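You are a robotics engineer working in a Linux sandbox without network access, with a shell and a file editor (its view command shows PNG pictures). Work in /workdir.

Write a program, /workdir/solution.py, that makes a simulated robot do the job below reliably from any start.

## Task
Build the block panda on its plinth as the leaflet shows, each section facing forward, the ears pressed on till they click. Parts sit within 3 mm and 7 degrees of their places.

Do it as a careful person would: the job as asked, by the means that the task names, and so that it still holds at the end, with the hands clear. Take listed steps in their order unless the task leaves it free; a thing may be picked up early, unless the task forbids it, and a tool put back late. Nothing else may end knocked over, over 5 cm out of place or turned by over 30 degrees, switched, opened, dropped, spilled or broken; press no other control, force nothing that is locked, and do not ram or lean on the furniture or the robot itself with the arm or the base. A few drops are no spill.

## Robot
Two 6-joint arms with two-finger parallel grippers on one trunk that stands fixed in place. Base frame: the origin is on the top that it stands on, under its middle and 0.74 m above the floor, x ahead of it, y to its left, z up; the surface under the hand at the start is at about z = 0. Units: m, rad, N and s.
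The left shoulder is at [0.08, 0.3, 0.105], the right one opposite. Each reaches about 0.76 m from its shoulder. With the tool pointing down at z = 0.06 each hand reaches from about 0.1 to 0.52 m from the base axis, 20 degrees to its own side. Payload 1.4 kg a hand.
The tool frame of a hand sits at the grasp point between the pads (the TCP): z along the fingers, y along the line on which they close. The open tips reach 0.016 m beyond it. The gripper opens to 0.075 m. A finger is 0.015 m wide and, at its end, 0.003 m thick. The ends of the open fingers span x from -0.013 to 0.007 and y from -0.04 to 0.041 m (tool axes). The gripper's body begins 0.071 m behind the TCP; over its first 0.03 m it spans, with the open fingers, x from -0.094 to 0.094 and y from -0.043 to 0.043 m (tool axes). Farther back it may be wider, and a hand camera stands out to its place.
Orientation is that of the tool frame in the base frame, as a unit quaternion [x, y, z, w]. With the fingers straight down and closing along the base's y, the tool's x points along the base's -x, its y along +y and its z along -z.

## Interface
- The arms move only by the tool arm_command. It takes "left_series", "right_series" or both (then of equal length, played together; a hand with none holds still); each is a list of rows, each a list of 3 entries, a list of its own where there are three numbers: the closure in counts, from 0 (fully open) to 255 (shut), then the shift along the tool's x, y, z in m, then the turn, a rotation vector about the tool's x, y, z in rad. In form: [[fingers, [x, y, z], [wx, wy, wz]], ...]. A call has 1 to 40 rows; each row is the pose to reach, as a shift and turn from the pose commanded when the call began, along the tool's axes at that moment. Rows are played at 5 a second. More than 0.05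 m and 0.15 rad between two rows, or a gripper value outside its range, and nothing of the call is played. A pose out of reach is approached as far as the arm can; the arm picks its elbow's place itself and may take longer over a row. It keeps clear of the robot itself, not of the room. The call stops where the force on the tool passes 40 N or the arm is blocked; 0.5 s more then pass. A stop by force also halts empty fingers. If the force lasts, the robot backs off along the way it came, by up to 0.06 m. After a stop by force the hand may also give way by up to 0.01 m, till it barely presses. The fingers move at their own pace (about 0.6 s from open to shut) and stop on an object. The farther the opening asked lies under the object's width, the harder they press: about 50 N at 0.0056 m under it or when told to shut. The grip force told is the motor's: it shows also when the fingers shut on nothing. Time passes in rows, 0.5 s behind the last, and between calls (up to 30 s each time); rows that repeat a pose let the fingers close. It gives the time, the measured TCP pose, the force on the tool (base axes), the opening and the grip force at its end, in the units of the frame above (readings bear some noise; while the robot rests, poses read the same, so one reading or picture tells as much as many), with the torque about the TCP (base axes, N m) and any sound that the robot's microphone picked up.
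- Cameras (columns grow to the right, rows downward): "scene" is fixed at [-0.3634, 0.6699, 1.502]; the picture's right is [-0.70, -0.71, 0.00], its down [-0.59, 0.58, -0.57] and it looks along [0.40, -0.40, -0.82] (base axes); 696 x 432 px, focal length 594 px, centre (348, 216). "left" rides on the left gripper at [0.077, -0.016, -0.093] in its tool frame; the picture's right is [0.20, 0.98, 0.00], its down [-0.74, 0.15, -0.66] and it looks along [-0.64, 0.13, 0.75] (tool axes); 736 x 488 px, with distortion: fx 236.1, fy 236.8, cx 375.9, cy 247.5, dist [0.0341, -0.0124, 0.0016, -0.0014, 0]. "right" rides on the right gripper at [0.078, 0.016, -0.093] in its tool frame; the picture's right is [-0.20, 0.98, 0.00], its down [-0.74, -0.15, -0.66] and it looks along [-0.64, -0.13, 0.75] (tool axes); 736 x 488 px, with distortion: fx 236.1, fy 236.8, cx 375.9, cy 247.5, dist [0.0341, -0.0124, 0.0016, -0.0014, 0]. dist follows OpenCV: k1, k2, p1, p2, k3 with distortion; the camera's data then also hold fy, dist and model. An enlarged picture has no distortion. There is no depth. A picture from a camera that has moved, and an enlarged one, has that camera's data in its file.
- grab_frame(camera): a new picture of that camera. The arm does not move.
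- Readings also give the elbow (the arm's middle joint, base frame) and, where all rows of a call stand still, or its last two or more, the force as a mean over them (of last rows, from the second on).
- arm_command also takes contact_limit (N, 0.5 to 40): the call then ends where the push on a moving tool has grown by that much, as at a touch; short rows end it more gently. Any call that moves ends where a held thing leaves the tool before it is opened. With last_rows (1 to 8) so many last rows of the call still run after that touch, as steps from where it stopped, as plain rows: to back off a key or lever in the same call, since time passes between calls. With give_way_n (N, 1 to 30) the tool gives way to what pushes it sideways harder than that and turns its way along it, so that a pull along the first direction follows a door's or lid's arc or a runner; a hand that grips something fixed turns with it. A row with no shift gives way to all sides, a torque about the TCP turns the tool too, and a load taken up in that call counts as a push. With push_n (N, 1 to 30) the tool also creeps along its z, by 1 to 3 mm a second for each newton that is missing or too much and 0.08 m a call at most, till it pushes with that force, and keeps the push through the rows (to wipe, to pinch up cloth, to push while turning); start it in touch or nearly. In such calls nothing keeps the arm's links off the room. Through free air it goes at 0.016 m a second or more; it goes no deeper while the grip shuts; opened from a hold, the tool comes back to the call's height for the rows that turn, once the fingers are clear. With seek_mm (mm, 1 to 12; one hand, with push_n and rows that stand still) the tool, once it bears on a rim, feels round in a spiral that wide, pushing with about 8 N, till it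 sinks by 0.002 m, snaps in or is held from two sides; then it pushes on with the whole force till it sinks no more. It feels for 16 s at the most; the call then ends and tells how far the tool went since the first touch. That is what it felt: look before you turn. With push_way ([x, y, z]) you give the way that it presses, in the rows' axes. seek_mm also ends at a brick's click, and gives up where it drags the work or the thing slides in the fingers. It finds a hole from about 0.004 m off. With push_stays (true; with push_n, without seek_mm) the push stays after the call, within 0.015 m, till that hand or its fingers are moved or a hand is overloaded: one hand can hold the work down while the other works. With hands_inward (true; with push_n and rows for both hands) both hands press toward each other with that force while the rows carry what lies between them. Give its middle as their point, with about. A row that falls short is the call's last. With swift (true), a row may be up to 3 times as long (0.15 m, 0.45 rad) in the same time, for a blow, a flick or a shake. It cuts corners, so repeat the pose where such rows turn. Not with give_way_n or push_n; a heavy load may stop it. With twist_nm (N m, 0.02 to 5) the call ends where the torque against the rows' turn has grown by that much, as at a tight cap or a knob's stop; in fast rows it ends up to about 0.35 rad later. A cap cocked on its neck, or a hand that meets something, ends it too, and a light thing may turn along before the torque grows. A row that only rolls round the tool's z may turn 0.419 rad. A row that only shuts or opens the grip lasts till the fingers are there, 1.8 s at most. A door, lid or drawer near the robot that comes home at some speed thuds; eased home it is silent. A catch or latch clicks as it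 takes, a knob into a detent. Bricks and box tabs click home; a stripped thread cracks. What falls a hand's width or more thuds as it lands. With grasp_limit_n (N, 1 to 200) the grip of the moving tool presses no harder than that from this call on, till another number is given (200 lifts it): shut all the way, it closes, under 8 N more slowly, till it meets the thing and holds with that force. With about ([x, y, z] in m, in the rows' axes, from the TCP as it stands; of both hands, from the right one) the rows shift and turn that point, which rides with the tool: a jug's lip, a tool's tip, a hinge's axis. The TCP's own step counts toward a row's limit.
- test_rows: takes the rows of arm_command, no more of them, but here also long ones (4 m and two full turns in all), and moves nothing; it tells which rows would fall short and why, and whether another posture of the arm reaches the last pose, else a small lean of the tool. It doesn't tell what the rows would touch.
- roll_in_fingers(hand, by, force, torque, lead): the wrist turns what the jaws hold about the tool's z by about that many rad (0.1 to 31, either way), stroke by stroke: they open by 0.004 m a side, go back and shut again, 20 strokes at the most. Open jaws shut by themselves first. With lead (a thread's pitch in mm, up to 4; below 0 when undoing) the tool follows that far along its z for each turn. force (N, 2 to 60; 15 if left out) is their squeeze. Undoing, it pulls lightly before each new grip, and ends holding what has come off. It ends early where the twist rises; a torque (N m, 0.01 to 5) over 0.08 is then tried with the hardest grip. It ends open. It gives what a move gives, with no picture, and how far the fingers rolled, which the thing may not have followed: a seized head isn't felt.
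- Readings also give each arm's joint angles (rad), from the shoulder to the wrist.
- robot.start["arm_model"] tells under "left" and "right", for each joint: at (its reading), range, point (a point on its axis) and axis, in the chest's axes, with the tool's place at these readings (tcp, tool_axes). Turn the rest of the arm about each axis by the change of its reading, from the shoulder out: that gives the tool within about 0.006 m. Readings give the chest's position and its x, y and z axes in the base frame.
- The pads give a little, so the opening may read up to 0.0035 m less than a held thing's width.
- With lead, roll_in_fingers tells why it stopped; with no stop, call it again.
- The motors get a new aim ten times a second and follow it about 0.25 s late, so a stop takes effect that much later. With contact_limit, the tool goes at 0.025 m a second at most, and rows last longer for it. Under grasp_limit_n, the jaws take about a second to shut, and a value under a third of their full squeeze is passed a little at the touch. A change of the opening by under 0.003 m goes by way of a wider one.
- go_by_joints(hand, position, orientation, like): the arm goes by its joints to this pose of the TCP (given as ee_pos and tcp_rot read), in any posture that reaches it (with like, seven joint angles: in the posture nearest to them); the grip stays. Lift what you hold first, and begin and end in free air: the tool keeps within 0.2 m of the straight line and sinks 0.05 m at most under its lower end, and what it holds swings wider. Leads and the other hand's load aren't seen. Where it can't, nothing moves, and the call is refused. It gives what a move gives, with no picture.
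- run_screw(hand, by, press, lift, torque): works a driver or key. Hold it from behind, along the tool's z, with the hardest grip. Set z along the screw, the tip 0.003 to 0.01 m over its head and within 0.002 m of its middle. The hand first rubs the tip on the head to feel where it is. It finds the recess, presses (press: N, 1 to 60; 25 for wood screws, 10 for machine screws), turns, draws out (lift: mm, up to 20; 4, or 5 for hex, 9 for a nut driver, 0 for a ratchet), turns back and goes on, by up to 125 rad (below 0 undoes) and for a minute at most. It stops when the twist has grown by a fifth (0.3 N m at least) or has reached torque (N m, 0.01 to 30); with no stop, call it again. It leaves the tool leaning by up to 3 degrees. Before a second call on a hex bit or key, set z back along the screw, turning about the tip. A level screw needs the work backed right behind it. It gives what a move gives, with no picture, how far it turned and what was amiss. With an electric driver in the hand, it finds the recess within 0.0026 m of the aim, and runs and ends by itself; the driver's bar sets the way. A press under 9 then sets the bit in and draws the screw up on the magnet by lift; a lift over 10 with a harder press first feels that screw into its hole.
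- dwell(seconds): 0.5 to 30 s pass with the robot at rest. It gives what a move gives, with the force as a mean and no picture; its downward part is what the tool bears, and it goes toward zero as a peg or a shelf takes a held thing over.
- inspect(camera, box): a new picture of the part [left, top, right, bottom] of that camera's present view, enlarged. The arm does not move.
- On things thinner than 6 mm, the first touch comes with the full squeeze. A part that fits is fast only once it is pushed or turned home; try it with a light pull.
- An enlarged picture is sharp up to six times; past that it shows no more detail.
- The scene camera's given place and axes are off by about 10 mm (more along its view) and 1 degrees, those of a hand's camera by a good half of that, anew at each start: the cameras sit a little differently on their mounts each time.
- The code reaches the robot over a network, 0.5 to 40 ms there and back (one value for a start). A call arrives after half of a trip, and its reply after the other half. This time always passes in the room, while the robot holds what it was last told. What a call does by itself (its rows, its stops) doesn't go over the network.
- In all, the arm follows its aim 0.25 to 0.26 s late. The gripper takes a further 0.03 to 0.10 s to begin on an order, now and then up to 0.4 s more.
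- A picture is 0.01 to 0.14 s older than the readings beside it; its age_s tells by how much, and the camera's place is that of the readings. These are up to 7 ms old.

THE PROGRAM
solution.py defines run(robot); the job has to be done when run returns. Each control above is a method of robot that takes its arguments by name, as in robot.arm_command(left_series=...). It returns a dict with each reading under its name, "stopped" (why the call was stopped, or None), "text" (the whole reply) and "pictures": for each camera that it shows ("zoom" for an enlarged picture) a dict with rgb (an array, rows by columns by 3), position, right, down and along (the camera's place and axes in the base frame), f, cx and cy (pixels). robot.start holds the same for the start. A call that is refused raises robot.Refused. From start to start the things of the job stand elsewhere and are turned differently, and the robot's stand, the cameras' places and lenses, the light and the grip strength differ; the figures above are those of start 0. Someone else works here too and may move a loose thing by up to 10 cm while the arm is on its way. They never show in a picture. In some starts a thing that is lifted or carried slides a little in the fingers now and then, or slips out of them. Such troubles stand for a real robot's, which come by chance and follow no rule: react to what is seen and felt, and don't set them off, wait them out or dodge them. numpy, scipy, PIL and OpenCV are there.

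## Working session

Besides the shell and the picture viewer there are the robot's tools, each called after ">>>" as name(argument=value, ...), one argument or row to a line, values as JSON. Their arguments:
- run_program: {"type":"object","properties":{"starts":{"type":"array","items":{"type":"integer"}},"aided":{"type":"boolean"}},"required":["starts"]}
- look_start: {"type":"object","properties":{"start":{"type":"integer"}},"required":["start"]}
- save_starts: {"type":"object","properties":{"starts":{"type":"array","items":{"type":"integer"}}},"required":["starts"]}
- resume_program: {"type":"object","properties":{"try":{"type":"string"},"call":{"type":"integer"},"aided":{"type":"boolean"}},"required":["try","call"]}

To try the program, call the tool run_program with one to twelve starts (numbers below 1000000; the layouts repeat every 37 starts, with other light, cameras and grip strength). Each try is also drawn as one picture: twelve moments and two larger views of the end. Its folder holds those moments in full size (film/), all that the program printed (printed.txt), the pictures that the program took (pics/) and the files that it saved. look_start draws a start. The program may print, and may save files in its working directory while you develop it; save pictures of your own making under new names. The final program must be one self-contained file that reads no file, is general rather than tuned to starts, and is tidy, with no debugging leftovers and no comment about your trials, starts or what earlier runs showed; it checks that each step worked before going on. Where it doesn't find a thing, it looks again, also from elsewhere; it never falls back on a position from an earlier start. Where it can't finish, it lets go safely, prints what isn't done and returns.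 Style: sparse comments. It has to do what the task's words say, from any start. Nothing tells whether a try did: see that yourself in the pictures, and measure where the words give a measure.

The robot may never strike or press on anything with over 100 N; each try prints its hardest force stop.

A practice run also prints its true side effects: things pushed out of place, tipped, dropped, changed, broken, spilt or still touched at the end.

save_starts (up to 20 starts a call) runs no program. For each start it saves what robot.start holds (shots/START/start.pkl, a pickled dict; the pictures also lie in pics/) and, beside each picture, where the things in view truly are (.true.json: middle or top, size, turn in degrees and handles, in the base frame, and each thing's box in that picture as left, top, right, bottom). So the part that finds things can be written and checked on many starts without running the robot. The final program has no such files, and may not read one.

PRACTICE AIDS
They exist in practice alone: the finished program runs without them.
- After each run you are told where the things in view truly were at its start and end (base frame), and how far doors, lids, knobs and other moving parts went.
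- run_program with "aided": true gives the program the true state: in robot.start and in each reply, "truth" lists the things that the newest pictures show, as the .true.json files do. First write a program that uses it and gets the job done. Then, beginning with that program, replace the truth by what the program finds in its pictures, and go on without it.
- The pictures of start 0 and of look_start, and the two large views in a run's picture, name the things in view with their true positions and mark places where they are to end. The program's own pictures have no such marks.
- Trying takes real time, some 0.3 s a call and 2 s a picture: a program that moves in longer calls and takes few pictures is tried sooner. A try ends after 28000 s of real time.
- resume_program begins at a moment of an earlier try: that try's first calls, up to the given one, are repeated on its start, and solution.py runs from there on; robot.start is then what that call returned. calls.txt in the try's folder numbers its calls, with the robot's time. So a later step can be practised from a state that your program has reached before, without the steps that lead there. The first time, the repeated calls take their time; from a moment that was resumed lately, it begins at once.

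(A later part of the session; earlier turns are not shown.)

```bash
cd /workdir; cat src/e_room.py
```

```text
# ---------------------------------------------------------------- keeping clear

def balls(points, radius):
    points = np.reshape(points, (-1, 3))
    return np.c_[points, np.full(len(points), radius)]


def moved(M, B):
    P = apply(M, B[:, :3])
    return np.concatenate([P, np.broadcast_to(B[:, 3:], P.shape[:-1] + (1,))], -1)


def finger_balls():
    out = []
    for z in np.array([16, 11, 5, -1, -7, -13, -21, -30, -39, -48, -56, -70]) * MM:
        a, b, t = [np.interp(-z, -FINGER[:, 0], column) for column in FINGER.T[1:]]
        step = 7 * MM + (16 * MM - z) / 10
        out += [balls([[x, t, z] for x in spaced(a, b, step)], (16 * MM - z) / 40),
                balls([[x, 0, z] for x in spaced(a, b, 2.5 * step)], 0)]
    return np.concatenate(out)


FINGER_BALLS = finger_balls()
BODY_BALLS = np.r_[balls([[x, y, -.082] for x in spaced(-.084, -.004, .02) for y in spaced(-.04, .04, .02)], .018),
                   balls(spaced([-.044, 0, -.115], [-.044, 0, -.175], .02), .038), balls([-.08, 0, -.115], .028)]
CAMERA_BALLS = np.r_[balls([.085, -.017, -.102], .02), balls(spaced([-.01, 0, -.117], [.07, -.015, -.107], .012), .01)]
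LINK_BALLS = {1: balls(spaced([0, 0, 0], [0, 0, UPPER_ARM], .04), .045),
              2: np.r_[balls(spaced([.04, 0, .05], [FOREARM[0], 0, FOREARM[1]], .035), .045), balls([0, 0, 0], .055)],
              3: balls([[0, 0, -.035], [0, 0, -WRIST], [.06, 0, -WRIST]], .045)}


def hand_balls(hand, gap):
    finger = FINGER_BALLS + [0, gap / 2, 0, 0]
    return np.r_[finger, finger * [1, -1, 1, 1], BODY_BALLS, CAMERA_BALLS * [1, SIDE[hand], 1, 1]]


@functools.lru_cache(None)
def part_balls(shape):
    return balls(np.r_[skin(shape.lo, shape.hi, .012), shape.pegs + [0, 0, PEG_HEIGHT]], 1 * MM)


def solid(pose, lo, hi, rounding=0.):
    """A rounded box as one row: axes, middle, half size, rounding."""
    lo, hi = np.array(lo, float), np.array(hi, float)
    return np.r_[pose[:3, :3].ravel(), apply(pose, (lo + hi) / 2), (hi - lo) / 2, rounding]


def solids(shape, pose):
    return [solid(pose, lo, hi, RIB * (k < len(shape.boxes)) / 2) for k, (lo, hi) in enumerate(shape.hull)]


def box_distance(P, S):
    """From each of the points to each of the solids."""
    R = S[:, :9].reshape(-1, 3, 3)
    d = abs(P @ R - S[:, None, 9:12] @ R) - S[:, None, 12:15]
    return np.sqrt((np.maximum(d, 0) ** 2).sum(2)) + np.minimum(d.max(2), 0) - S[:, 15:]


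def clearance(B, S, enough=.03):
    """How far a set of balls, or each of an array of such sets, is from the solids."""
    flat = B.reshape(-1, 4)
    out = np.full(len(flat), enough)
    lo, hi = flat[:, :3].min(0), flat[:, :3].max(0)
    reach = flat[:, 3].max() + enough
    half = (abs(S[:, :9]).reshape(-1, 3, 3) @ S[:, 12:15, None])[..., 0] + S[:, 15:] + reach
    near = ((S[:, 9:12] + half > lo) & (S[:, 9:12] - half < hi)).all(1)
    if len(flat) < 1000:
        if near.any():
            out = np.minimum(out, box_distance(flat[:, :3], S[near]).min(0) - flat[:, 3])
    else:
        x, y, z, r = np.ascontiguousarray(flat.T)
        for s, h in zip(S[near], half[near] - reach + enough):
            k = np.flatnonzero((z - r < s[11] + h[2]) & (abs(x - s[9]) - r < h[0]) & (abs(y - s[10]) - r < h[1]))
            out[k] = np.minimum(out[k], box_distance(flat[k, :3], s[None])[0] - r[k])
    return out.reshape(B.shape[:-1]).min(-1)


HERE = np.eye(4)
STAND = [solid(HERE, (-2, -2, -1), (2, 2, 0)),
         solid(HERE, (-.012, -.012, -.1), (.012, .012, .06), .038), solid(HERE, (-.1, 0, .1), (0, 0, .7), .025),
         *[solid(shift(.06, y), *box) for y in (.3, -.3) for box in
           [((-.037, -.101, 0), (.037, .101, .012)), ((0, 0, .012), (0, 0, .1), .058)]]]
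MAT_SIZE = np.array([.308, .778, .009])
RIM_WIDTH, RIM_HEIGHT, MAT_TO_WALL = 6 * MM, 13 * MM, .41
LEAFLET_WIDTH, LEAFLET_LENGTH, LEAFLET_LEAN = .42, .3, 25 * DEG
GRID_STEP = 5 * MM
GRID = np.stack(np.meshgrid(spaced(-.1, .75, GRID_STEP), spaced(-.8, .85, GRID_STEP), 0, indexing='ij'), -1)[:, :, 0]


def mat_solids(pose):
    w, d = MAT_SIZE[:2] / 2
    rims = [solid(pose @ turn(2, k * np.pi / 2), (a, -b - RIM_WIDTH, 0), (a + RIM_WIDTH, b + RIM_WIDTH, RIM_HEIGHT))
            for k, (a, b) in enumerate([(w, d), (d, w)] * 2)]
    return rims + [solid(pose, (-w, -d, 0), (w, d, MAT_SIZE[2])), solid(pose, (MAT_TO_WALL, -2, 0), (1, 2, 2))]


def leaflet_solids(pose, extra=0.):
    """The leaflet's frame lies at the middle of its foot, with x to its back."""
    w = LEAFLET_WIDTH / 2 + extra
    return [solid(pose @ turn(1, LEAFLET_LEAN), (0, -w, 0), (.01, w, LEAFLET_LENGTH), 3 * MM),
            solid(pose, (0, -w, 0), (.19, w, .006)), solid(pose, (.08, -w, 0), (.19, w, .17))]


class Thing:
    def __init__(self, kind, pose):
        self.kind, self.shape, self.pose = kind, SHAPES[kind], pose
        self.step, self.lead, self.looks = None, 0, 0

    def middle(self):
        return apply(self.pose, self.shape.middle)

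    def body(self):
        return self.shape, self.pose

    def upright(self):
        return self.pose[2, 2] > .8

    def overlaps(self, other):
        inner = skin(self.shape.lo + 5 * MM, self.shape.hi - 5 * MM, .008)
        inner = inner[box_distance(inner, np.array(solids(self.shape, HERE))).min(0) < -4 * MM]
        return clearance(balls(apply(self.pose, inner), 0), np.array(solids(*other.body()))) < -2 * MM


def lying(shape, way):
    """The pose of a part turned that way, resting on the ground with its middle over the origin."""
    M = way @ frame(-shape.middle)
    return shift(z=-apply(M, shape.corners)[:, 2].min()) @ M


def settled(shape, pose):
    """The pose into which a part falls that is let go with an edge on the ground."""
    P = apply(pose, shape.corners)
    return about(P[P[:, 2].argmin()], swing(nearest_axis(pose, UP), UP)) @ pose


def widened(S, margin):
    return np.array(S) + np.eye(16)[15] * margin


class Room:
    """What is known to stand on the table."""

    def __init__(self):
        self.things, self.held = [], []
        self.plinth = self.mat = self.leaflet = None
        self.floor = np.zeros(GRID.shape[:2])

    def obstacles(self, without=(), extra=()):
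        out = STAND + list(extra)
        if self.mat is not None:
            out += mat_solids(self.mat)
        out += leaflet_solids(shift(.46), .6) if self.leaflet is None else leaflet_solids(self.leaflet)
        return np.array(out + [s for t in self.things if t not in without for s in solids(t.shape, t.pose)])

    def level(self, point):
        """The height of the surface under the point."""
        on_mat = self.mat is not None and (abs(apply(inv(self.mat), point))[:2] < MAT_SIZE[:2] / 2).all()
        tops = [apply(t.pose, hi)[2] for t in self.built().values() if t.pose[2, 3] < point[2] + .015
                for lo, hi in t.shape.boxes if (abs(apply(inv(t.pose), point) - (lo + hi) / 2) < (hi - lo) / 2)[:2].all()]
        return max([MAT_SIZE[2] * on_mat] + tops)

    def built(self):
        return {t.step: t for t in self.things if t.step is not None}

    def loose(self, kind=None):
        return [t for t in self.things if t.step is None and kind in (None, t.kind)]

    def place(self, n):
        return self.plinth.pose @ STEPS[n].place

    def move_stack(self, pose):
        self.plinth.pose = pose
        for n, thing in self.built().items():
            thing.pose = self.place(n)

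    def seen_free(self, point):
        """Whether the ground has been seen around there."""
        i, j = np.round((point[:2] - GRID[0, 0, :2]) / GRID_STEP).astype(int)
        return (self.floor[i - 8:i + 9, j - 8:j + 9] > 0).mean() > .8


PARKED = np.array([-.85, -.15, 1.65, .75, np.pi / 2, 0])


class Chain:
    """An arm's geometry. Its joint angles are the true ones: the readings plus the zero offsets."""

    def __init__(self, hand):
        self.hand, self.offsets = hand, np.zeros(6)
        self.q = PARKED
        self.gap, self.other = WIDEST, None

    def tool(self, q=None):
        return links(self.hand, self.q if q is None else q)[-1]

    def slack(self, q):
        """How far the joints are from their limits, and the elbow from being straight."""
        r = q - self.offsets
        return np.nan_to_num(np.minimum(np.minimum(r - JOINT_LOW, JOINT_HIGH - r).min(-1), (q[..., 2] - .4) / 2), nan=-9)

    def lean(self, q):
        return np.maximum(np.nan_to_num(q[..., 3]) - self.offsets[3] - JOINT_HIGH[3] + .01, 0)

    def solve(self, M, pivot=None):
        """Joints for the pose, leaning outward about the pivot as far as the wrist's limit asks; and that lean."""
        pivot, total = M[:3, 3] if pivot is None else pivot, 0
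        for _ in range(12):
            q = joints_for(self.hand, M)
            over = self.lean(q)
            if over < 2e-3:
                break
            pan = -SIDE[self.hand] * q[0]
            M = about(pivot, np.array([np.sin(pan), -np.cos(pan), 0]) * over * .7) @ M
            total += over * .7
        return (q if self.slack(q) > 0 else None), total

    def body(self, q, gap, load=None):
        L = links(self.hand, q)
        hand = hand_balls(self.hand, gap)
        return moved(L[-1], hand if load is None else np.r_[hand, load]), [moved(L[k], b) for k, b in LINK_BALLS.items()]

    def outline(self, q=None):
        """The whole arm as a few solids."""
        L = links(self.hand, self.q if q is None else q)
        return [solid(L[1], (0, 0, 0), (0, 0, UPPER_ARM), .05), solid(L[2], (0, 0, .02), (FOREARM[0], 0, FOREARM[1]), .045),
                solid(L[3], (0, 0, -WRIST), (.06, 0, 0), .045), solid(L[6], (-.08, -.04, -.18), (.085, .04, 0), .025)]

    def surroundings(self, room, without=()):
        """The obstacles, with the other arm at its rest."""
        return room.obstacles(without, widened(self.other.outline(PARKED), .025))

    def clear(self, q, gap, S, load=None):
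        hand, (upper, *rest) = self.body(q, gap, load)
        own = solid(links(self.hand, q)[1], (0, 0, 0), (0, 0, UPPER_ARM), .048)
        return min(clearance(hand, np.r_[S, [own]]), clearance(np.concatenate([upper[4:], *rest]), S))
```

```bash
cd /workdir; cat src/f_plan.py
```

```text
# ---------------------------------------------------------------- planning

PAD = np.array([-1, 0, 9]) * MM
HOVER = 24 * MM
HEADROOM = .12
HOLD = np.dtype([('pose', float, (4, 4)), ('width', float), ('cost', float)])
Plan = collections.namedtuple('Plan', 'thing arm hold care goal final cost')
# The play between an open finger and the part, the margin to other things, how far a part may lean
# as it is put on, and whether the pads may meet it askew.
Care = collections.namedtuple('Care', 'play margin lean askew')
CARES = [Care(4.5 * MM, 2.5 * MM, 1 * DEG, False), Care(3 * MM, 1.2 * MM, 4 * DEG, False),
         Care(3 * MM, 1.5 * MM, 4 * DEG, True), Care(2.2 * MM, 0, 8 * DEG, False), Care(2.2 * MM, -1 * MM, 8 * DEG, True)]


def holds_of(poses, widths):
    holds = np.zeros(len(poses), HOLD)
    holds['pose'], holds['width'] = poses, widths
    return holds


def spans(shape, G, points):
    """Where lines along the closing axis, through these points of the tool, enter and leave the part."""
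    way = G[:, None, :3, 1] + 1e-12
    start = apply(G, points)
    enter, leave = np.full(start.shape[:2], 1.), np.full(start.shape[:2], -1.)
    for lo, hi in shape.boxes:
        a, b = (lo - start) / way, (hi - start) / way
        a, b = np.minimum(a, b).max(2), np.maximum(a, b).min(2)
        enter, leave = np.where(a < b, np.minimum(enter, a), enter), np.where(a < b, np.maximum(leave, b), leave)
    return enter, leave


@functools.lru_cache(None)
def grasps(shape):
    """Tool poses in the part's frame at which both pads meet it, and the width between the pads."""
    def stations(k):
        inner = shape.middle[k] + np.arange(-24, 25, 8) * MM
        ends = [e for d in (3.5 * MM, 6 * MM, 12 * MM) for e in (shape.lo[k] + d, shape.hi[k] - d)]
        every = np.unique(np.round(np.r_[inner, ends], 5))
        return every[abs(every - shape.middle[k]) < 25 * MM]

    G = np.array([frame(np.roll([0, *spot], k), np.roll(np.diag([sign, sign, 1]), k - 1, 0)) for k in range(3)
                  for spot in itertools.product(stations((k + 1) % 3), stations((k + 2) % 3)) for sign in (1, -1)])
    enter, leave = spans(shape, G, corners((-3 * MM,) * 3, (3 * MM,) * 3) * [1, 0, 1])
    lo, hi = enter.min(1), leave.max(1)
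    keep = (np.ptp(enter, axis=1) < 1e-6) & (np.ptp(leave, axis=1) < 1e-6) & (lo < hi) & (hi - lo < 60 * MM)
    G[:, :3, 3] += G[:, :3, 1] * ((lo + hi) / 2)[:, None]
    spins = np.array([turn(1, a) for a in np.arange(0, 360, 6) * DEG]) @ frame(-PAD)
    return holds_of((G[keep, None] @ spins).reshape(-1, 4, 4), np.repeat(np.round(hi - lo, 5)[keep], len(spins)))


def lowest_point(poses):
    """How high the open hand is over the ground at each of these poses."""
    B = hand_balls('left', .05)
    return (poses[:, 2, :3] @ B[:, :3].T + poses[:, 2, 3:] - B[:, 3]).min(1)


@functools.lru_cache(None)
def askew_grasps(shape, up):
    """Holds at which the pads meet the part, lying with that axis up, askew, and turn it as they shut."""
    rng, pose, G = np.random.default_rng(0), lying(shape, face_down(np.array([up] * 3))), grasps(shape)['pose']
    G = rng.choice(G[(lowest_point(pose @ G) > 2 * MM) & (abs(up @ G[:, :3, 1].T) < .5)], 20000)
    way, angle = rng.uniform(0, 2 * np.pi, len(G)), rng.uniform(6, 32, len(G)) * DEG
    skew = np.tile(frame(PAD), (len(G), 1, 1))
    skew[:, :3, :3] = Rotation.from_rotvec(np.c_[np.cos(way), 0 * way, np.sin(way)] * angle[:, None]).as_matrix()
    skew[:, :3, 3] += rng.uniform(-4, 4, (len(G), 3)) * MM
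    G = G @ skew @ frame(-PAD)
    enter, leave = spans(shape, G, np.array([[0, 0, 12], [-5, 0, 15], [5, 0, 15], [5, 0, 0], [-20, 0, 0]]) * MM)
    lo, hi = enter.min(1), leave.max(1)
    G[:, :3, 3] += G[:, :3, 1] * ((lo + hi) / 2)[:, None]
    holds = holds_of(G, np.ceil((hi - lo) / (2 * MM)) * 2 * MM)
    holds['cost'] = angle / (6 * DEG)
    return holds[(enter[:, 0] < lo + 7 * MM) & (leave[:, 0] > hi - 7 * MM) & (hi - lo < 66 * MM) & (lowest_point(pose @ G) > 0)]


def varied(holds, count):
    """The cheapest holds, with those of a direction that is already among them put further back."""
    holds = holds[np.argsort(holds['cost'])]
    used, rank = collections.Counter(), []
    for cost, key in zip(holds['cost'], map(tuple, np.round(holds['pose'][:, :3, 1:3] * 3).reshape(-1, 6))):
        rank.append(cost + .7 * used[key])
        used[key] += 1
    return holds[np.argsort(rank)[:count]]


def tilt_of(M):
    """How far the tool is tilted from straight down, counted positive with the camera on the low side."""
    return np.arctan2(-M[..., 2, 0], -M[..., 2, 2])


def rise_above(shape, pose, tool):
    """The lift that takes the finger tips well over the part."""
    return apply(pose, shape.corners)[:, 2].max() - tool[2, 3] + 30 * MM


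def rated(holds, shape, pose):
    """Holds near the part's middle, deep enough and with the camera looking past it, are the best."""
    holds = holds.copy()
    M = pose @ holds['pose']
    pad = apply(M, PAD[None])[:, 0]
    aside = pad - apply(pose, shape.middle)
    depth = apply(pose, corners(shape.lo, shape.hi))[:, 2].max() - pad[:, 2]
    holds['cost'] += norm(aside[:, :2]) / (12 * MM) + 3 * np.exp(-depth / (5 * MM)) + (tilt_of(M) / DEG - 18) ** 2 / 600
    return holds


def face_down(pose):
    """The way in which the part lies, squared up."""
    up = nearest_axis(HERE, pose[2, :3])
    return turn(0, np.pi) if up[2] < 0 else frame(R=rot(swing(up, UP)))


def quarter_turns(thing, care):
    """Ways to let go of a tipped part so that it ends on a better face, each with the holds that can turn it there."""
    shape, size, up = thing.shape, thing.shape.hi - thing.shape.lo, thing.pose[2, :3]
    faces = [UP] if up[2] > -.7 else [np.array(v, float) for v in ((1, 0, 0), (-1, 0, 0), (0, -1, 0))]
    holds, out = grasps(shape), []
    holds = holds[(abs(up @ holds['pose'][:, :3, 1].T) < .3) & (up @ holds['pose'][:, :3, 2].T < -.3)]
    for share, face in itertools.product((.3, .6), faces):
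        back = unit(up - face * (up @ face))
        lean = min(share * np.arctan2(abs(size @ back), abs(size @ face)), 28 * DEG)
        way = frame(R=rot(swing(face * np.cos(lean) + back * np.sin(lean), UP)))
        fit = holds[abs(face @ holds['pose'][:, :3, 1].T) < .3]
        for pose in (lying(shape, frame(R=thing.pose[:3, :3])), lying(shape, way)):
            fit = fit[lowest_point(pose @ fit['pose']) > care.margin + 2 * MM]
        out += [(way, fit)] * (len(fit) > 0)
    return out


class Planner:
    def __init__(self, room, arms):
        self.room, self.arms = room, arms
        self.rng, self.failures = np.random.default_rng(0), []

    def sift(self, arm, thing, pose, holds, care, final=False, without=()):
        """Those holds with which the arm can have the part at that pose, with the cost of it added."""
        M = pose @ holds['pose']
        k = (abs(M[:, 2, 1]) < .6) & (M[:, 2, 2] < -.3)
        holds, M = holds[k], M[k]
        low, high = (joints_for(arm.hand, shift(z=z) @ M) for z in (6 * MM, HOVER))
        lean = arm.lean(low) * .7
        low[:, 3] = high[:, 3] = np.minimum(low[:, 3], 1)
        slack = np.minimum(arm.slack(low), arm.slack(high))
        k = (slack > 3 * DEG) & (lean <= care.lean * final)
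        holds, M = holds[k], M[k]
        holds['cost'] += lean[k] / DEG + 6 * np.exp(-slack[k] / (6 * DEG))
        for failed in (pose for who, pose in self.failures if who is arm):
            holds['cost'] += 5 * np.exp(-(norm(M[:, :3, 3] - failed[:3, 3]) / .025) ** 2 - 4 * ((M - failed) ** 2).sum((1, 2)))
        S = arm.surroundings(self.room, (thing, *without))
        free = np.zeros(len(M))
        for width in np.unique(holds['width']):
            B = hand_balls(arm.hand, width + 2 * care.play)
            same = np.flatnonzero(holds['width'] == width)
            for sample in (B[::-9], B):
                if len(same):
                    free[same] = clearance(moved(M[same], sample), S, 8 * MM)
                    same = same[free[same] > care.margin]
        holds['cost'] += 6 * np.exp(-free / (2.5 * MM))
        holds, M = holds[free > care.margin], M[free > care.margin]
        if len(M):
            holds['cost'] += 4 * np.exp(-clearance(moved(M, hand_balls(arm.hand, .06)[::5]), np.array(STAND[1:]), .06) / .015)
        if final and len(M):
            eyes, middle = apply(M, CAMERA_BALLS[:1, :3] * [1, SIDE[arm.hand], 1]), apply(pose, thing.shape.middle)
            lines = middle + (eyes - middle) * np.linspace(.1, .8, 12)[:, None]
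            holds['cost'] += 5 * (clearance(np.pad(lines, ((0, 0), (0, 0), (0, 1))), S) < 0)
            if thing.shape.radius > .04 and pose[2, 3] > .09 and care.lean < 8 * DEG:
                # Seen from straight above, a wide part hides the one that it goes on.
                holds = holds[norm((eyes - middle)[:, 0, :2]) > .42 * norm((eyes - middle)[:, 0])]
        return holds

    def passes(self, arm, thing, pose, hold, care, without=()):
        """Whether the open hand can go straight down to that hold, and up from it."""
        S, own = arm.surroundings(self.room, (thing, *without)), np.array(solids(thing.shape, pose))
        tool, gap = pose @ hold['pose'], hold['width'] + 2 * care.play
        for z in spaced(0, rise_above(thing.shape, pose, tool), 12 * MM):
            q, lean = arm.solve(shift(z=z) @ tool)
            if q is None or lean > care.lean + z * 4 or arm.clear(q, gap, S) < care.margin - .3 * MM:
                return False
            if clearance(arm.body(q, gap)[0], own) < care.play / 2 - 1 * MM:
                return False
        return arm.may_reach(arm.solve(tool)[0])

    def usable(self, thing, poses, care, final=False, without=(), holds=None, count=40):
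        """For each arm that has any, the best holds of the part at one of these poses."""
        if holds is None:
            up = tuple(nearest_axis(HERE, thing.pose[2, :3]))
            holds = askew_grasps(thing.shape, up) if care.askew and not final else grasps(thing.shape)
        found = collections.defaultdict(list)
        for arm, pose in itertools.product(self.arms, poses):
            ranked = varied(rated(self.sift(arm, thing, pose, holds, care, final, without), thing.shape, pose), 80)
            found[arm] += itertools.islice((h for h in ranked if self.passes(arm, thing, pose, h, care, without)), count)
        return {arm: np.array(holds) for arm, holds in found.items() if holds}

    def direct(self, thing, goals, care):
        """The best way to one of the goals with a single grasp."""
        plans = []
        for arm in self.arms if not care.askew else ():
            takes = self.sift(arm, thing, thing.pose, grasps(thing.shape), care)
            for goal in goals:
                holds = varied(rated(self.sift(arm, thing, goal, takes, care, True), thing.shape, goal), 100)
                plans += [Plan(thing, arm, h, care, goal, True, h['cost']) for h in holds]
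        return next((p for p in sorted(plans, key=lambda p: p.cost)
                     if all(self.passes(p.arm, thing, M, p.hold, care) for M in (thing.pose, p.goal))), None)

    def resting_places(self, thing, way, avoid):
        """Poses of the part, turned that way, in free spots of the table: the roomy and near ones first."""
        shape = thing.shape
        spots = [(x, y, self.room.level((x, y, 0))) for x in spaced(.08, .48, .02) for y in spaced(-.5, .6, .02)]
        turns = np.array([turn(2, a) @ lying(shape, way) for a in np.arange(0, 360, 30) * DEG])
        poses = (np.reshape([frame(p) for p in spots if self.room.seen_free(p)], (-1, 1, 4, 4)) @ turns).reshape(-1, 4, 4)
        if not len(poses):
            return poses, np.zeros(0)
        B = moved(poses, balls(skin(shape.lo, shape.hi, .024), 0))
        B[..., 2] = 12 * MM
        S = self.room.obstacles([thing], [*avoid, *widened(STAND[1:], .035)])
        free = clearance(B, S[S[:, 11] + abs(S[:, 6:9] * S[:, 12:15]).sum(1) + S[:, 15] > 11 * MM], .04)
        cost = 2 * np.exp(-(free - .01) / .012) + norm(poses[:, :3, 3] - thing.middle()) / .25 + self.rng.random(len(free))
        order = np.argsort(cost)
        order = order[free[order] > .012]
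        return poses[order], cost[order]

    def set_aside(self, thing, care, takes, leaves=None, way=HERE, avoid=()):
        """A move by one of the takes to a free spot at which one of the leaves, if they are given, can be had."""
        needs = [takes] if leaves is None else [leaves, takes]
        if not all(needs):
            return None
        poses, costs = self.resting_places(thing, way, avoid)
        for sets in needs:
            reach = np.any([arm.slack(joints_for(arm.hand, poses @ G)) > 10 * DEG
                            for arm, holds in sets.items() for G in varied(holds, 12)['pose']], 0)
            poses, costs = poses[reach], costs[reach]

        def best_at(pose, sets):
            ranked = sorted(((h['cost'], arm, h) for arm, holds in sets.items()
                             for h in self.sift(arm, thing, pose, holds, care)), key=lambda r: r[0])
            return next((r for r in ranked[:8] if self.passes(r[1], thing, pose, r[2], care)), None)

        plans = []
        for pose, cost in zip(poses[:400], costs):
            best = list(itertools.takewhile(bool, (best_at(pose, sets) for sets in needs)))
            if len(best) == len(needs):
                plans.append(Plan(thing, *best[-1][1:], care, pose, False, cost + sum(b[0] for b in best)))
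            if len(plans) == 10:
                break
        return min(plans, key=lambda p: p.cost, default=None)

    def by_table(self, thing, goals, care):
        """A move to a free spot from which one of the goals can then be reached."""
        takes = self.usable(thing, [thing.pose], care)
        return takes and self.set_aside(thing, care, takes, self.usable(thing, goals, care, True))

    def righting(self, thing, care):
        """A move that turns a tipped part by a quarter toward upright, or else takes it to where that can be done."""
        turns = quarter_turns(thing, care)
        for way, holds in turns:
            plan = self.set_aside(thing, care, self.usable(thing, [thing.pose], care, holds=holds), way=way)
            if plan:
                return plan
        takes = turns and self.usable(thing, [thing.pose], care)
        return takes and self.set_aside(thing, care, takes, dict.fromkeys(self.arms, varied(turns[-1][1], 40)), face_down(thing.pose))

    def clearing(self, thing, care, depth=2):
        """A move that takes away a neighbour which is in the way of every grasp."""
        def free(without):
            return self.usable(thing, [thing.pose], care, without=without, count=1)

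        near = sorted((t for t in self.room.loose() if t is not thing), key=lambda t: norm(t.middle() - thing.middle()))[:4]
        if free([]) or not free(near):
            return None
        avoid = [solid(frame(thing.middle()), (0, 0, -.1), (0, 0, .1), .14)]
        for group in filter(free, [*itertools.combinations(near, 1), *itertools.combinations(near, 2), near]):
            for other in group:
                plan = self.set_aside(other, care, self.usable(other, [other.pose], care), None, face_down(other.pose), avoid)
                plan = plan or depth > 1 and self.clearing(other, care, depth - 1)
                if plan:
                    return plan
        return None

    def next_move(self, parts, goals):
        """The next move toward having one of these parts at one of the goals."""
        for care in CARES:
            for way in (lambda t: self.direct(t, goals, care),
                        lambda t: self.by_table(t, goals, care) if t.upright() else self.righting(t, care),
                        lambda t: self.clearing(t, care)):
                plans = list(filter(None, map(way, parts)))
                if plans:
                    return min(plans, key=lambda p: p.cost)
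        return None

    def route(self, arm, goal, gap, load=None, without=()):
        """Joint angles to pass through, on straight lines, on the way to the goal."""
        S = self.room.obstacles(without, arm.other.outline())
        ends = [arm.q, goal]
        tight = [arm.clear(q, gap, S, load) for q in ends]
        places = [arm.tool(q)[:3, 3] for q in ends]

        def passable(a, b, margin):
            points = spaced(a, b, 2.5 * DEG)
            for q in points[np.argsort(np.arange(len(points)) * .618 % 1)]:
                p = arm.tool(q)[:3, 3]
                need = min([margin] + [c - 1.5 * MM + norm(p - e) * margin * 6 for c, e in zip(tight, places)])
                height = min([HEADROOM] + [e[2] + (norm((p - e)[:2]) - .02) * margin * 150 for e in places])
                if p[2] < height or arm.clear(q, gap, S, load) < need:
                    return False
            return True

        nodes = list(ends)
        for q, z in itertools.product(ends, (.025, .05, .09, .14, .2)):
            M = arm.tool(q)
            inward = unit([.06, .3 * SIDE[arm.hand], 0] - M[:3, 3] * [1, 1, 0])
            nodes += [arm.solve(frame(inward * z * k + [0, 0, z]) @ M)[0] for k in (0, .6)]
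        nodes = [q for q in nodes if q is not None]
        for more, margin in ((0, .016), (30, .014), (0, .008), (60, .003)):
            known = {}
            for _ in range(more):
                q = ends[0] + self.rng.random() * (ends[1] - ends[0]) + self.rng.normal(size=6) * .35
                q[1:3] = self.rng.uniform([-.9, 1.5], [.3, 2.1])
                if arm.slack(q) > 0 and arm.clear(q, gap, S, load) > .02:
                    nodes.append(q)
            Q = np.array(nodes)
            length = norm((Q[:, None] - Q) * [1, 1.5, 1.5, .7, .5, .3]) + .15
            for _ in range(400):
                for (i, j), ok in known.items():
                    if not ok:
                        length[i, j] = length[j, i] = 0
                before = dijkstra(length, indices=0, return_predecessors=True)[1]
                if before[1] < 0:
                    break
                path = [1]
                while path[0]:
                    path.insert(0, before[path[0]])
                for edge in map(tuple, map(sorted, zip(path, path[1:]))):
                    if edge not in known:
                        known[edge] = passable(*Q[list(edge)], margin)
                    if not known[edge]:
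                        break
                else:
                    return Q[path[1:]]
        return None
```

```bash
cd /workdir; cat src/g_arm.py
```

```text
# ---------------------------------------------------------------- driving an arm

class Trouble(Exception):
    """A step has not worked as it should."""


class Moved(Trouble):
    """Loose parts are not where the plan took them to be."""


class Lost(Trouble):
    """The plinth is not where it was."""


class Arm(Chain):
    def __init__(self, robot, hand):
        super().__init__(hand)
        self.robot, self.counts, self.gains, self.clicked = robot, 0, np.ones(3), False
        self.take_in(robot.start)
        picture = robot.start['pictures'][hand]
        self.K = self.view_of(picture, HERE).K
        self.size = np.array(picture['rgb'].shape[1::-1])
        axes = Rotation.from_matrix(np.c_[picture['right'], picture['down'], picture['along']]).as_matrix()
        self.mount = self.fitted_mount = inv(self.tool()) @ frame(picture['position'], axes)

    def call(self, control, **arguments):
        try:
            reply = getattr(self.robot, control)(**arguments)
        except self.robot.Refused as refusal:
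            raise Trouble(f'the robot refused a call ({refusal})') from refusal
        self.clicked |= any(sound in str(reply.get('heard')) for sound in ('snap', 'click'))
        return reply

    def take_in(self, reply):
        self.reply = reply
        self.reading = np.delete(reply[self.hand + '_joint angles'], 2)
        self.q, self.gap = self.reading + self.offsets, reply[self.hand + '_finger_gap']

    def camera(self, reading=None):
        return self.tool((self.reading if reading is None else reading) + self.offsets) @ self.mount

    def rows(self, path):
        back = inv(self.tool(self.reading))
        steps = [back @ self.tool(q - self.offsets) for q in path]
        return [[self.counts, M[:3, 3].tolist(), rotvec(M).tolist()] for M in steps]

    def may_reach(self, q):
        """Whether the robot, which keeps clear of its own body, lets the arm take that posture."""
        if self.clear(q, WIDEST, np.array(STAND[1:])) > .025:
            return True
        above = np.array([q[0], -.2, 1.8, .9, np.pi / 2, q[5]])
        rows = self.rows([*np.linspace(self.q, above, 6)[1:], *np.linspace(above, q, 7)[1:]])
        text = self.call('test_rows', **{self.hand + '_series': rows})['text']
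        return 'no clear posture' not in text or 'other arm' in text

    def play(self, path, **options):
        """Plays one row for each set of joint angles; tells why it was stopped, if it was."""
        while len(path):
            rows = list(itertools.takewhile(lambda row: norm(row[2]) < 2.8, self.rows(path[:40])))
            self.take_in(self.call('arm_command', **{self.hand + '_series': rows}, **options))
            if self.reply['stopped']:
                return self.reply['stopped']
            path = path[len(rows):]
            if len(path):
                path = self.eased(path[:1])[:-1] + path
        return None

    def eased(self, points):
        """Rows along straight lines of the joints, easing in and out of each."""
        path = [self.q]
        for q in points:
            start = path[-1]
            poses = [self.tool(p) for p in np.linspace(start, q, 9)]
            pace = max(max(norm(d[:3]) / .045, norm(d[3:]) / .135) for d in map(offset, poses, poses[1:]))
            n = int(8 * pace) + 3
            speed = np.minimum(np.minimum(np.arange(1, n + 1), np.arange(n, 0, -1)), 2)
            path += [start + (q - start) * share for share in np.cumsum(speed) / speed.sum()]
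        return path[1:]

    def line(self, M, pivot=None, step=12 * MM, **options):
        """Goes straight to a near pose, as far as it can be reached."""
        start = self.tool()
        d = offset(start, M)
        n = int(max(norm(d[:3]) / step, norm(d[3:]) / .06)) + 1
        path = [self.solve(nudge(start, d * k / n), pivot)[0] for k in range(1, n + 1)]
        path = list(itertools.takewhile(lambda q: q is not None, path))
        if not path or norm(d[:3]) > .15:
            return 'out of reach'
        return self.play(path + path[-1:], **options)

    def open_to(self, gap):
        self.counts = int(np.clip(round(255 * (1 - gap / WIDEST)), 0, 255))

    def opening(self):
        return WIDEST * (1 - self.counts / 255)

    def set_fingers(self, gap):
        self.open_to(gap)
        self.play([self.q] * 3)

    def view_of(self, picture, pose):
        K = np.array([[picture['f'], 0, picture['cx']], [0, picture.get('fy', picture['f']), picture['cy']], [0, 0, 1]])
        rgb = np.clip(picture['rgb'] * np.float32(self.gains), 0, 255)
        view = View(rgb.astype(np.float32), K, pose)
        if np.any(picture.get('dist', 0)):
            view.rgb, view.valid = (cv2.undistort(a, K, np.array(picture['dist'])) for a in (view.rgb, view.valid))
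        return view

    def shoot(self, points=None):
        """A whole picture, or one enlarged around these points."""
        if points is None:
            return self.view_of(self.call('grab_frame', camera=self.hand)['pictures'][self.hand], self.camera())
        X = apply(inv(self.camera()), points) @ self.K.T
        uv = np.clip(X[:, :2] / np.maximum(X[:, 2:], .01), 0, self.size)
        return self.enlarge((uv.min(0) + uv.max(0)) / 2, np.clip((np.ptp(uv, axis=0) / self.size).max(), 1 / 6, .9))

    def enlarge(self, middle, share):
        size = self.size * share
        corner = np.clip(middle - size / 2, 0, self.size - size)
        reply = self.call('inspect', camera=self.hand, box=[int(v) for v in (*corner, *corner + size)])
        return self.view_of(reply['pictures']['zoom'], self.camera())

    def hide_hand(self, view, bodies=()):
        """Masks what the hand hides."""
        tool = view.pose @ inv(self.mount)
        d = Drawing(view, [(s, tool @ M) for s, M in fingers(self.gap)] + list(bodies), False)
        hidden = np.isin(d.body, (0, 1))[d.face] | view.cover([solid(tool, (-.094, -.052, -.1), (.008, .052, -.062))])
        view.valid = view.valid * ~grown(hidden, view.K[0, 0] * .014)
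        return view

    def find_mount(self, views):
        """Where the camera truly sits, from the open fingers in pictures with different backgrounds."""
        view = View(np.max([v.rgb for v in views], 0), views[0].K, self.mount)
        tips = np.array([0, 0, .016])
        small = view.scaled(.25)
        dark = np.float32(np.clip(4.45 - colour_features(small.rgb)[..., 0], -.4, .4))[..., None] * np.ones(6, np.float32)
        way = unit(tips - self.mount[:3, 3])
        trials = []
        for depth in (-.012, -.006, 0, .006, .012):
            score, uv = slide(small, dark, [(s, frame(way * depth) @ M) for s, M in fingers(self.gap)], 22)
            ray = unit(small.rays(small.project(tips) + uv))
            trials.append((score, self.mount[:3, 3] + ray * (norm(tips - self.mount[:3, 3]) + depth)))
        hand = Rigid(frame(max(trials, key=lambda t: t[0])[1]), [(s, frame(-tips) @ M) for s, M in fingers(self.gap)],
                     spread(6, .4))
        view.valid[int(view.project([.006, 0, -.028])[1]):] = 0
        align(view, [hand], [], [(k, blur, False, False, 1) for k, blur in
                                 ((.25, 2), (.25, 2), (.25, 1.5), (.5, 2), (.5, 1.5), (1, 1.5), (1, 1))])
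        self.mount = self.fitted_mount = frame(tips) @ inv(hand.pose) @ self.mount


Sighting = collections.namedtuple('Sighting', 'arm reading thing relative weight')
JOINT_AXES = [(2, -1), (1, 0), (1, 0), (1, 0), (0, 1), (2, 1)]


def cross_matrix(v):
    return np.cross(np.eye(3), v)


def sighting(arm, thing, rigid, camera):
    """A thing's pose as seen from the camera, weighted by the fit and by how loosely the arm holds its pose."""
    lever = np.block([[np.eye(3), -cross_matrix(rigid.pose[:3, 3] - camera[:3, 3])], [np.zeros((3, 3)), np.eye(3)]])
    variance = 4 * np.linalg.inv(rigid.seen + spread(30, 10)) + lever @ np.linalg.inv(spread(1.5, .3)) @ lever.T
    return Sighting(arm, arm.reading, thing, inv(camera) @ rigid.pose, np.linalg.inv(variance))


def calibrate(arms, sightings, level_of):
    """Finds the joints' zero offsets and the things' poses that agree best with all sightings."""
    things = list(dict.fromkeys(s.thing for s in sightings))
    n = 12 * len(arms)
    for _ in range(5):
        H, g = np.zeros((n + 6 * len(things),) * 2), np.zeros(n + 6 * len(things))

        def add(columns, J, weight, error, robust=True):
            if robust:
                weight = weight / (1 + error @ weight @ error / 20)
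            H[np.ix_(columns, columns)] += J.T @ weight @ J
            g[columns] -= J.T @ weight @ error

        for k, arm in enumerate(arms):
            add(12 * k + np.arange(6), np.eye(6), np.eye(6) / (2.5 * DEG) ** 2, arm.offsets, False)
            add(12 * k + np.arange(6, 12), np.eye(6), spread(.15, .5), offset(HERE, arm.mount @ inv(arm.fitted_mount)), False)
        for k, thing in enumerate(things):
            level, doubt = level_of(thing)
            error = [0, 0, thing.pose[2, 3] - level, *np.cross([0, 0, 1], thing.pose[:3, 2])]
            add(n + 6 * k + np.arange(6), np.eye(6), spread([1e4, 1e4, doubt], [.5, .5, 1e4]) * thing.upright(), np.array(error))
        for s in sightings:
            L = links(s.arm.hand, s.reading + s.arm.offsets)
            seen = L[-1] @ s.arm.mount @ s.relative
            axes = [M[:3, a] * (sign * SIDE[s.arm.hand] or 1) for M, (a, sign) in zip(L, JOINT_AXES)] + list(L[-1][:3, :3].T)
            turns = [np.r_[np.cross(a, seen[:3, 3] - M[:3, 3]), a] for a, M in zip(axes, L + [L[-1]] * 2)]
            J = np.c_[np.array(turns[:6]).T, np.r_[L[-1][:3, :3], np.zeros((3, 3))], np.array(turns[6:]).T, -np.eye(6)]
            add(np.r_[12 * arms.index(s.arm) + np.arange(12), n + 6 * things.index(s.thing) + np.arange(6)],
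                J, s.weight, offset(s.thing.pose, seen))
        step = np.linalg.solve(H, g)
        for arm, d in zip(arms, step[:n].reshape(-1, 12)):
            arm.offsets = arm.offsets + d[:6]
            arm.mount, arm.q = nudge(HERE, d[6:]) @ arm.mount, arm.reading + arm.offsets
        for thing, d in zip(things, step[n:].reshape(-1, 6)):
            thing.pose = nudge(thing.pose, d)
```

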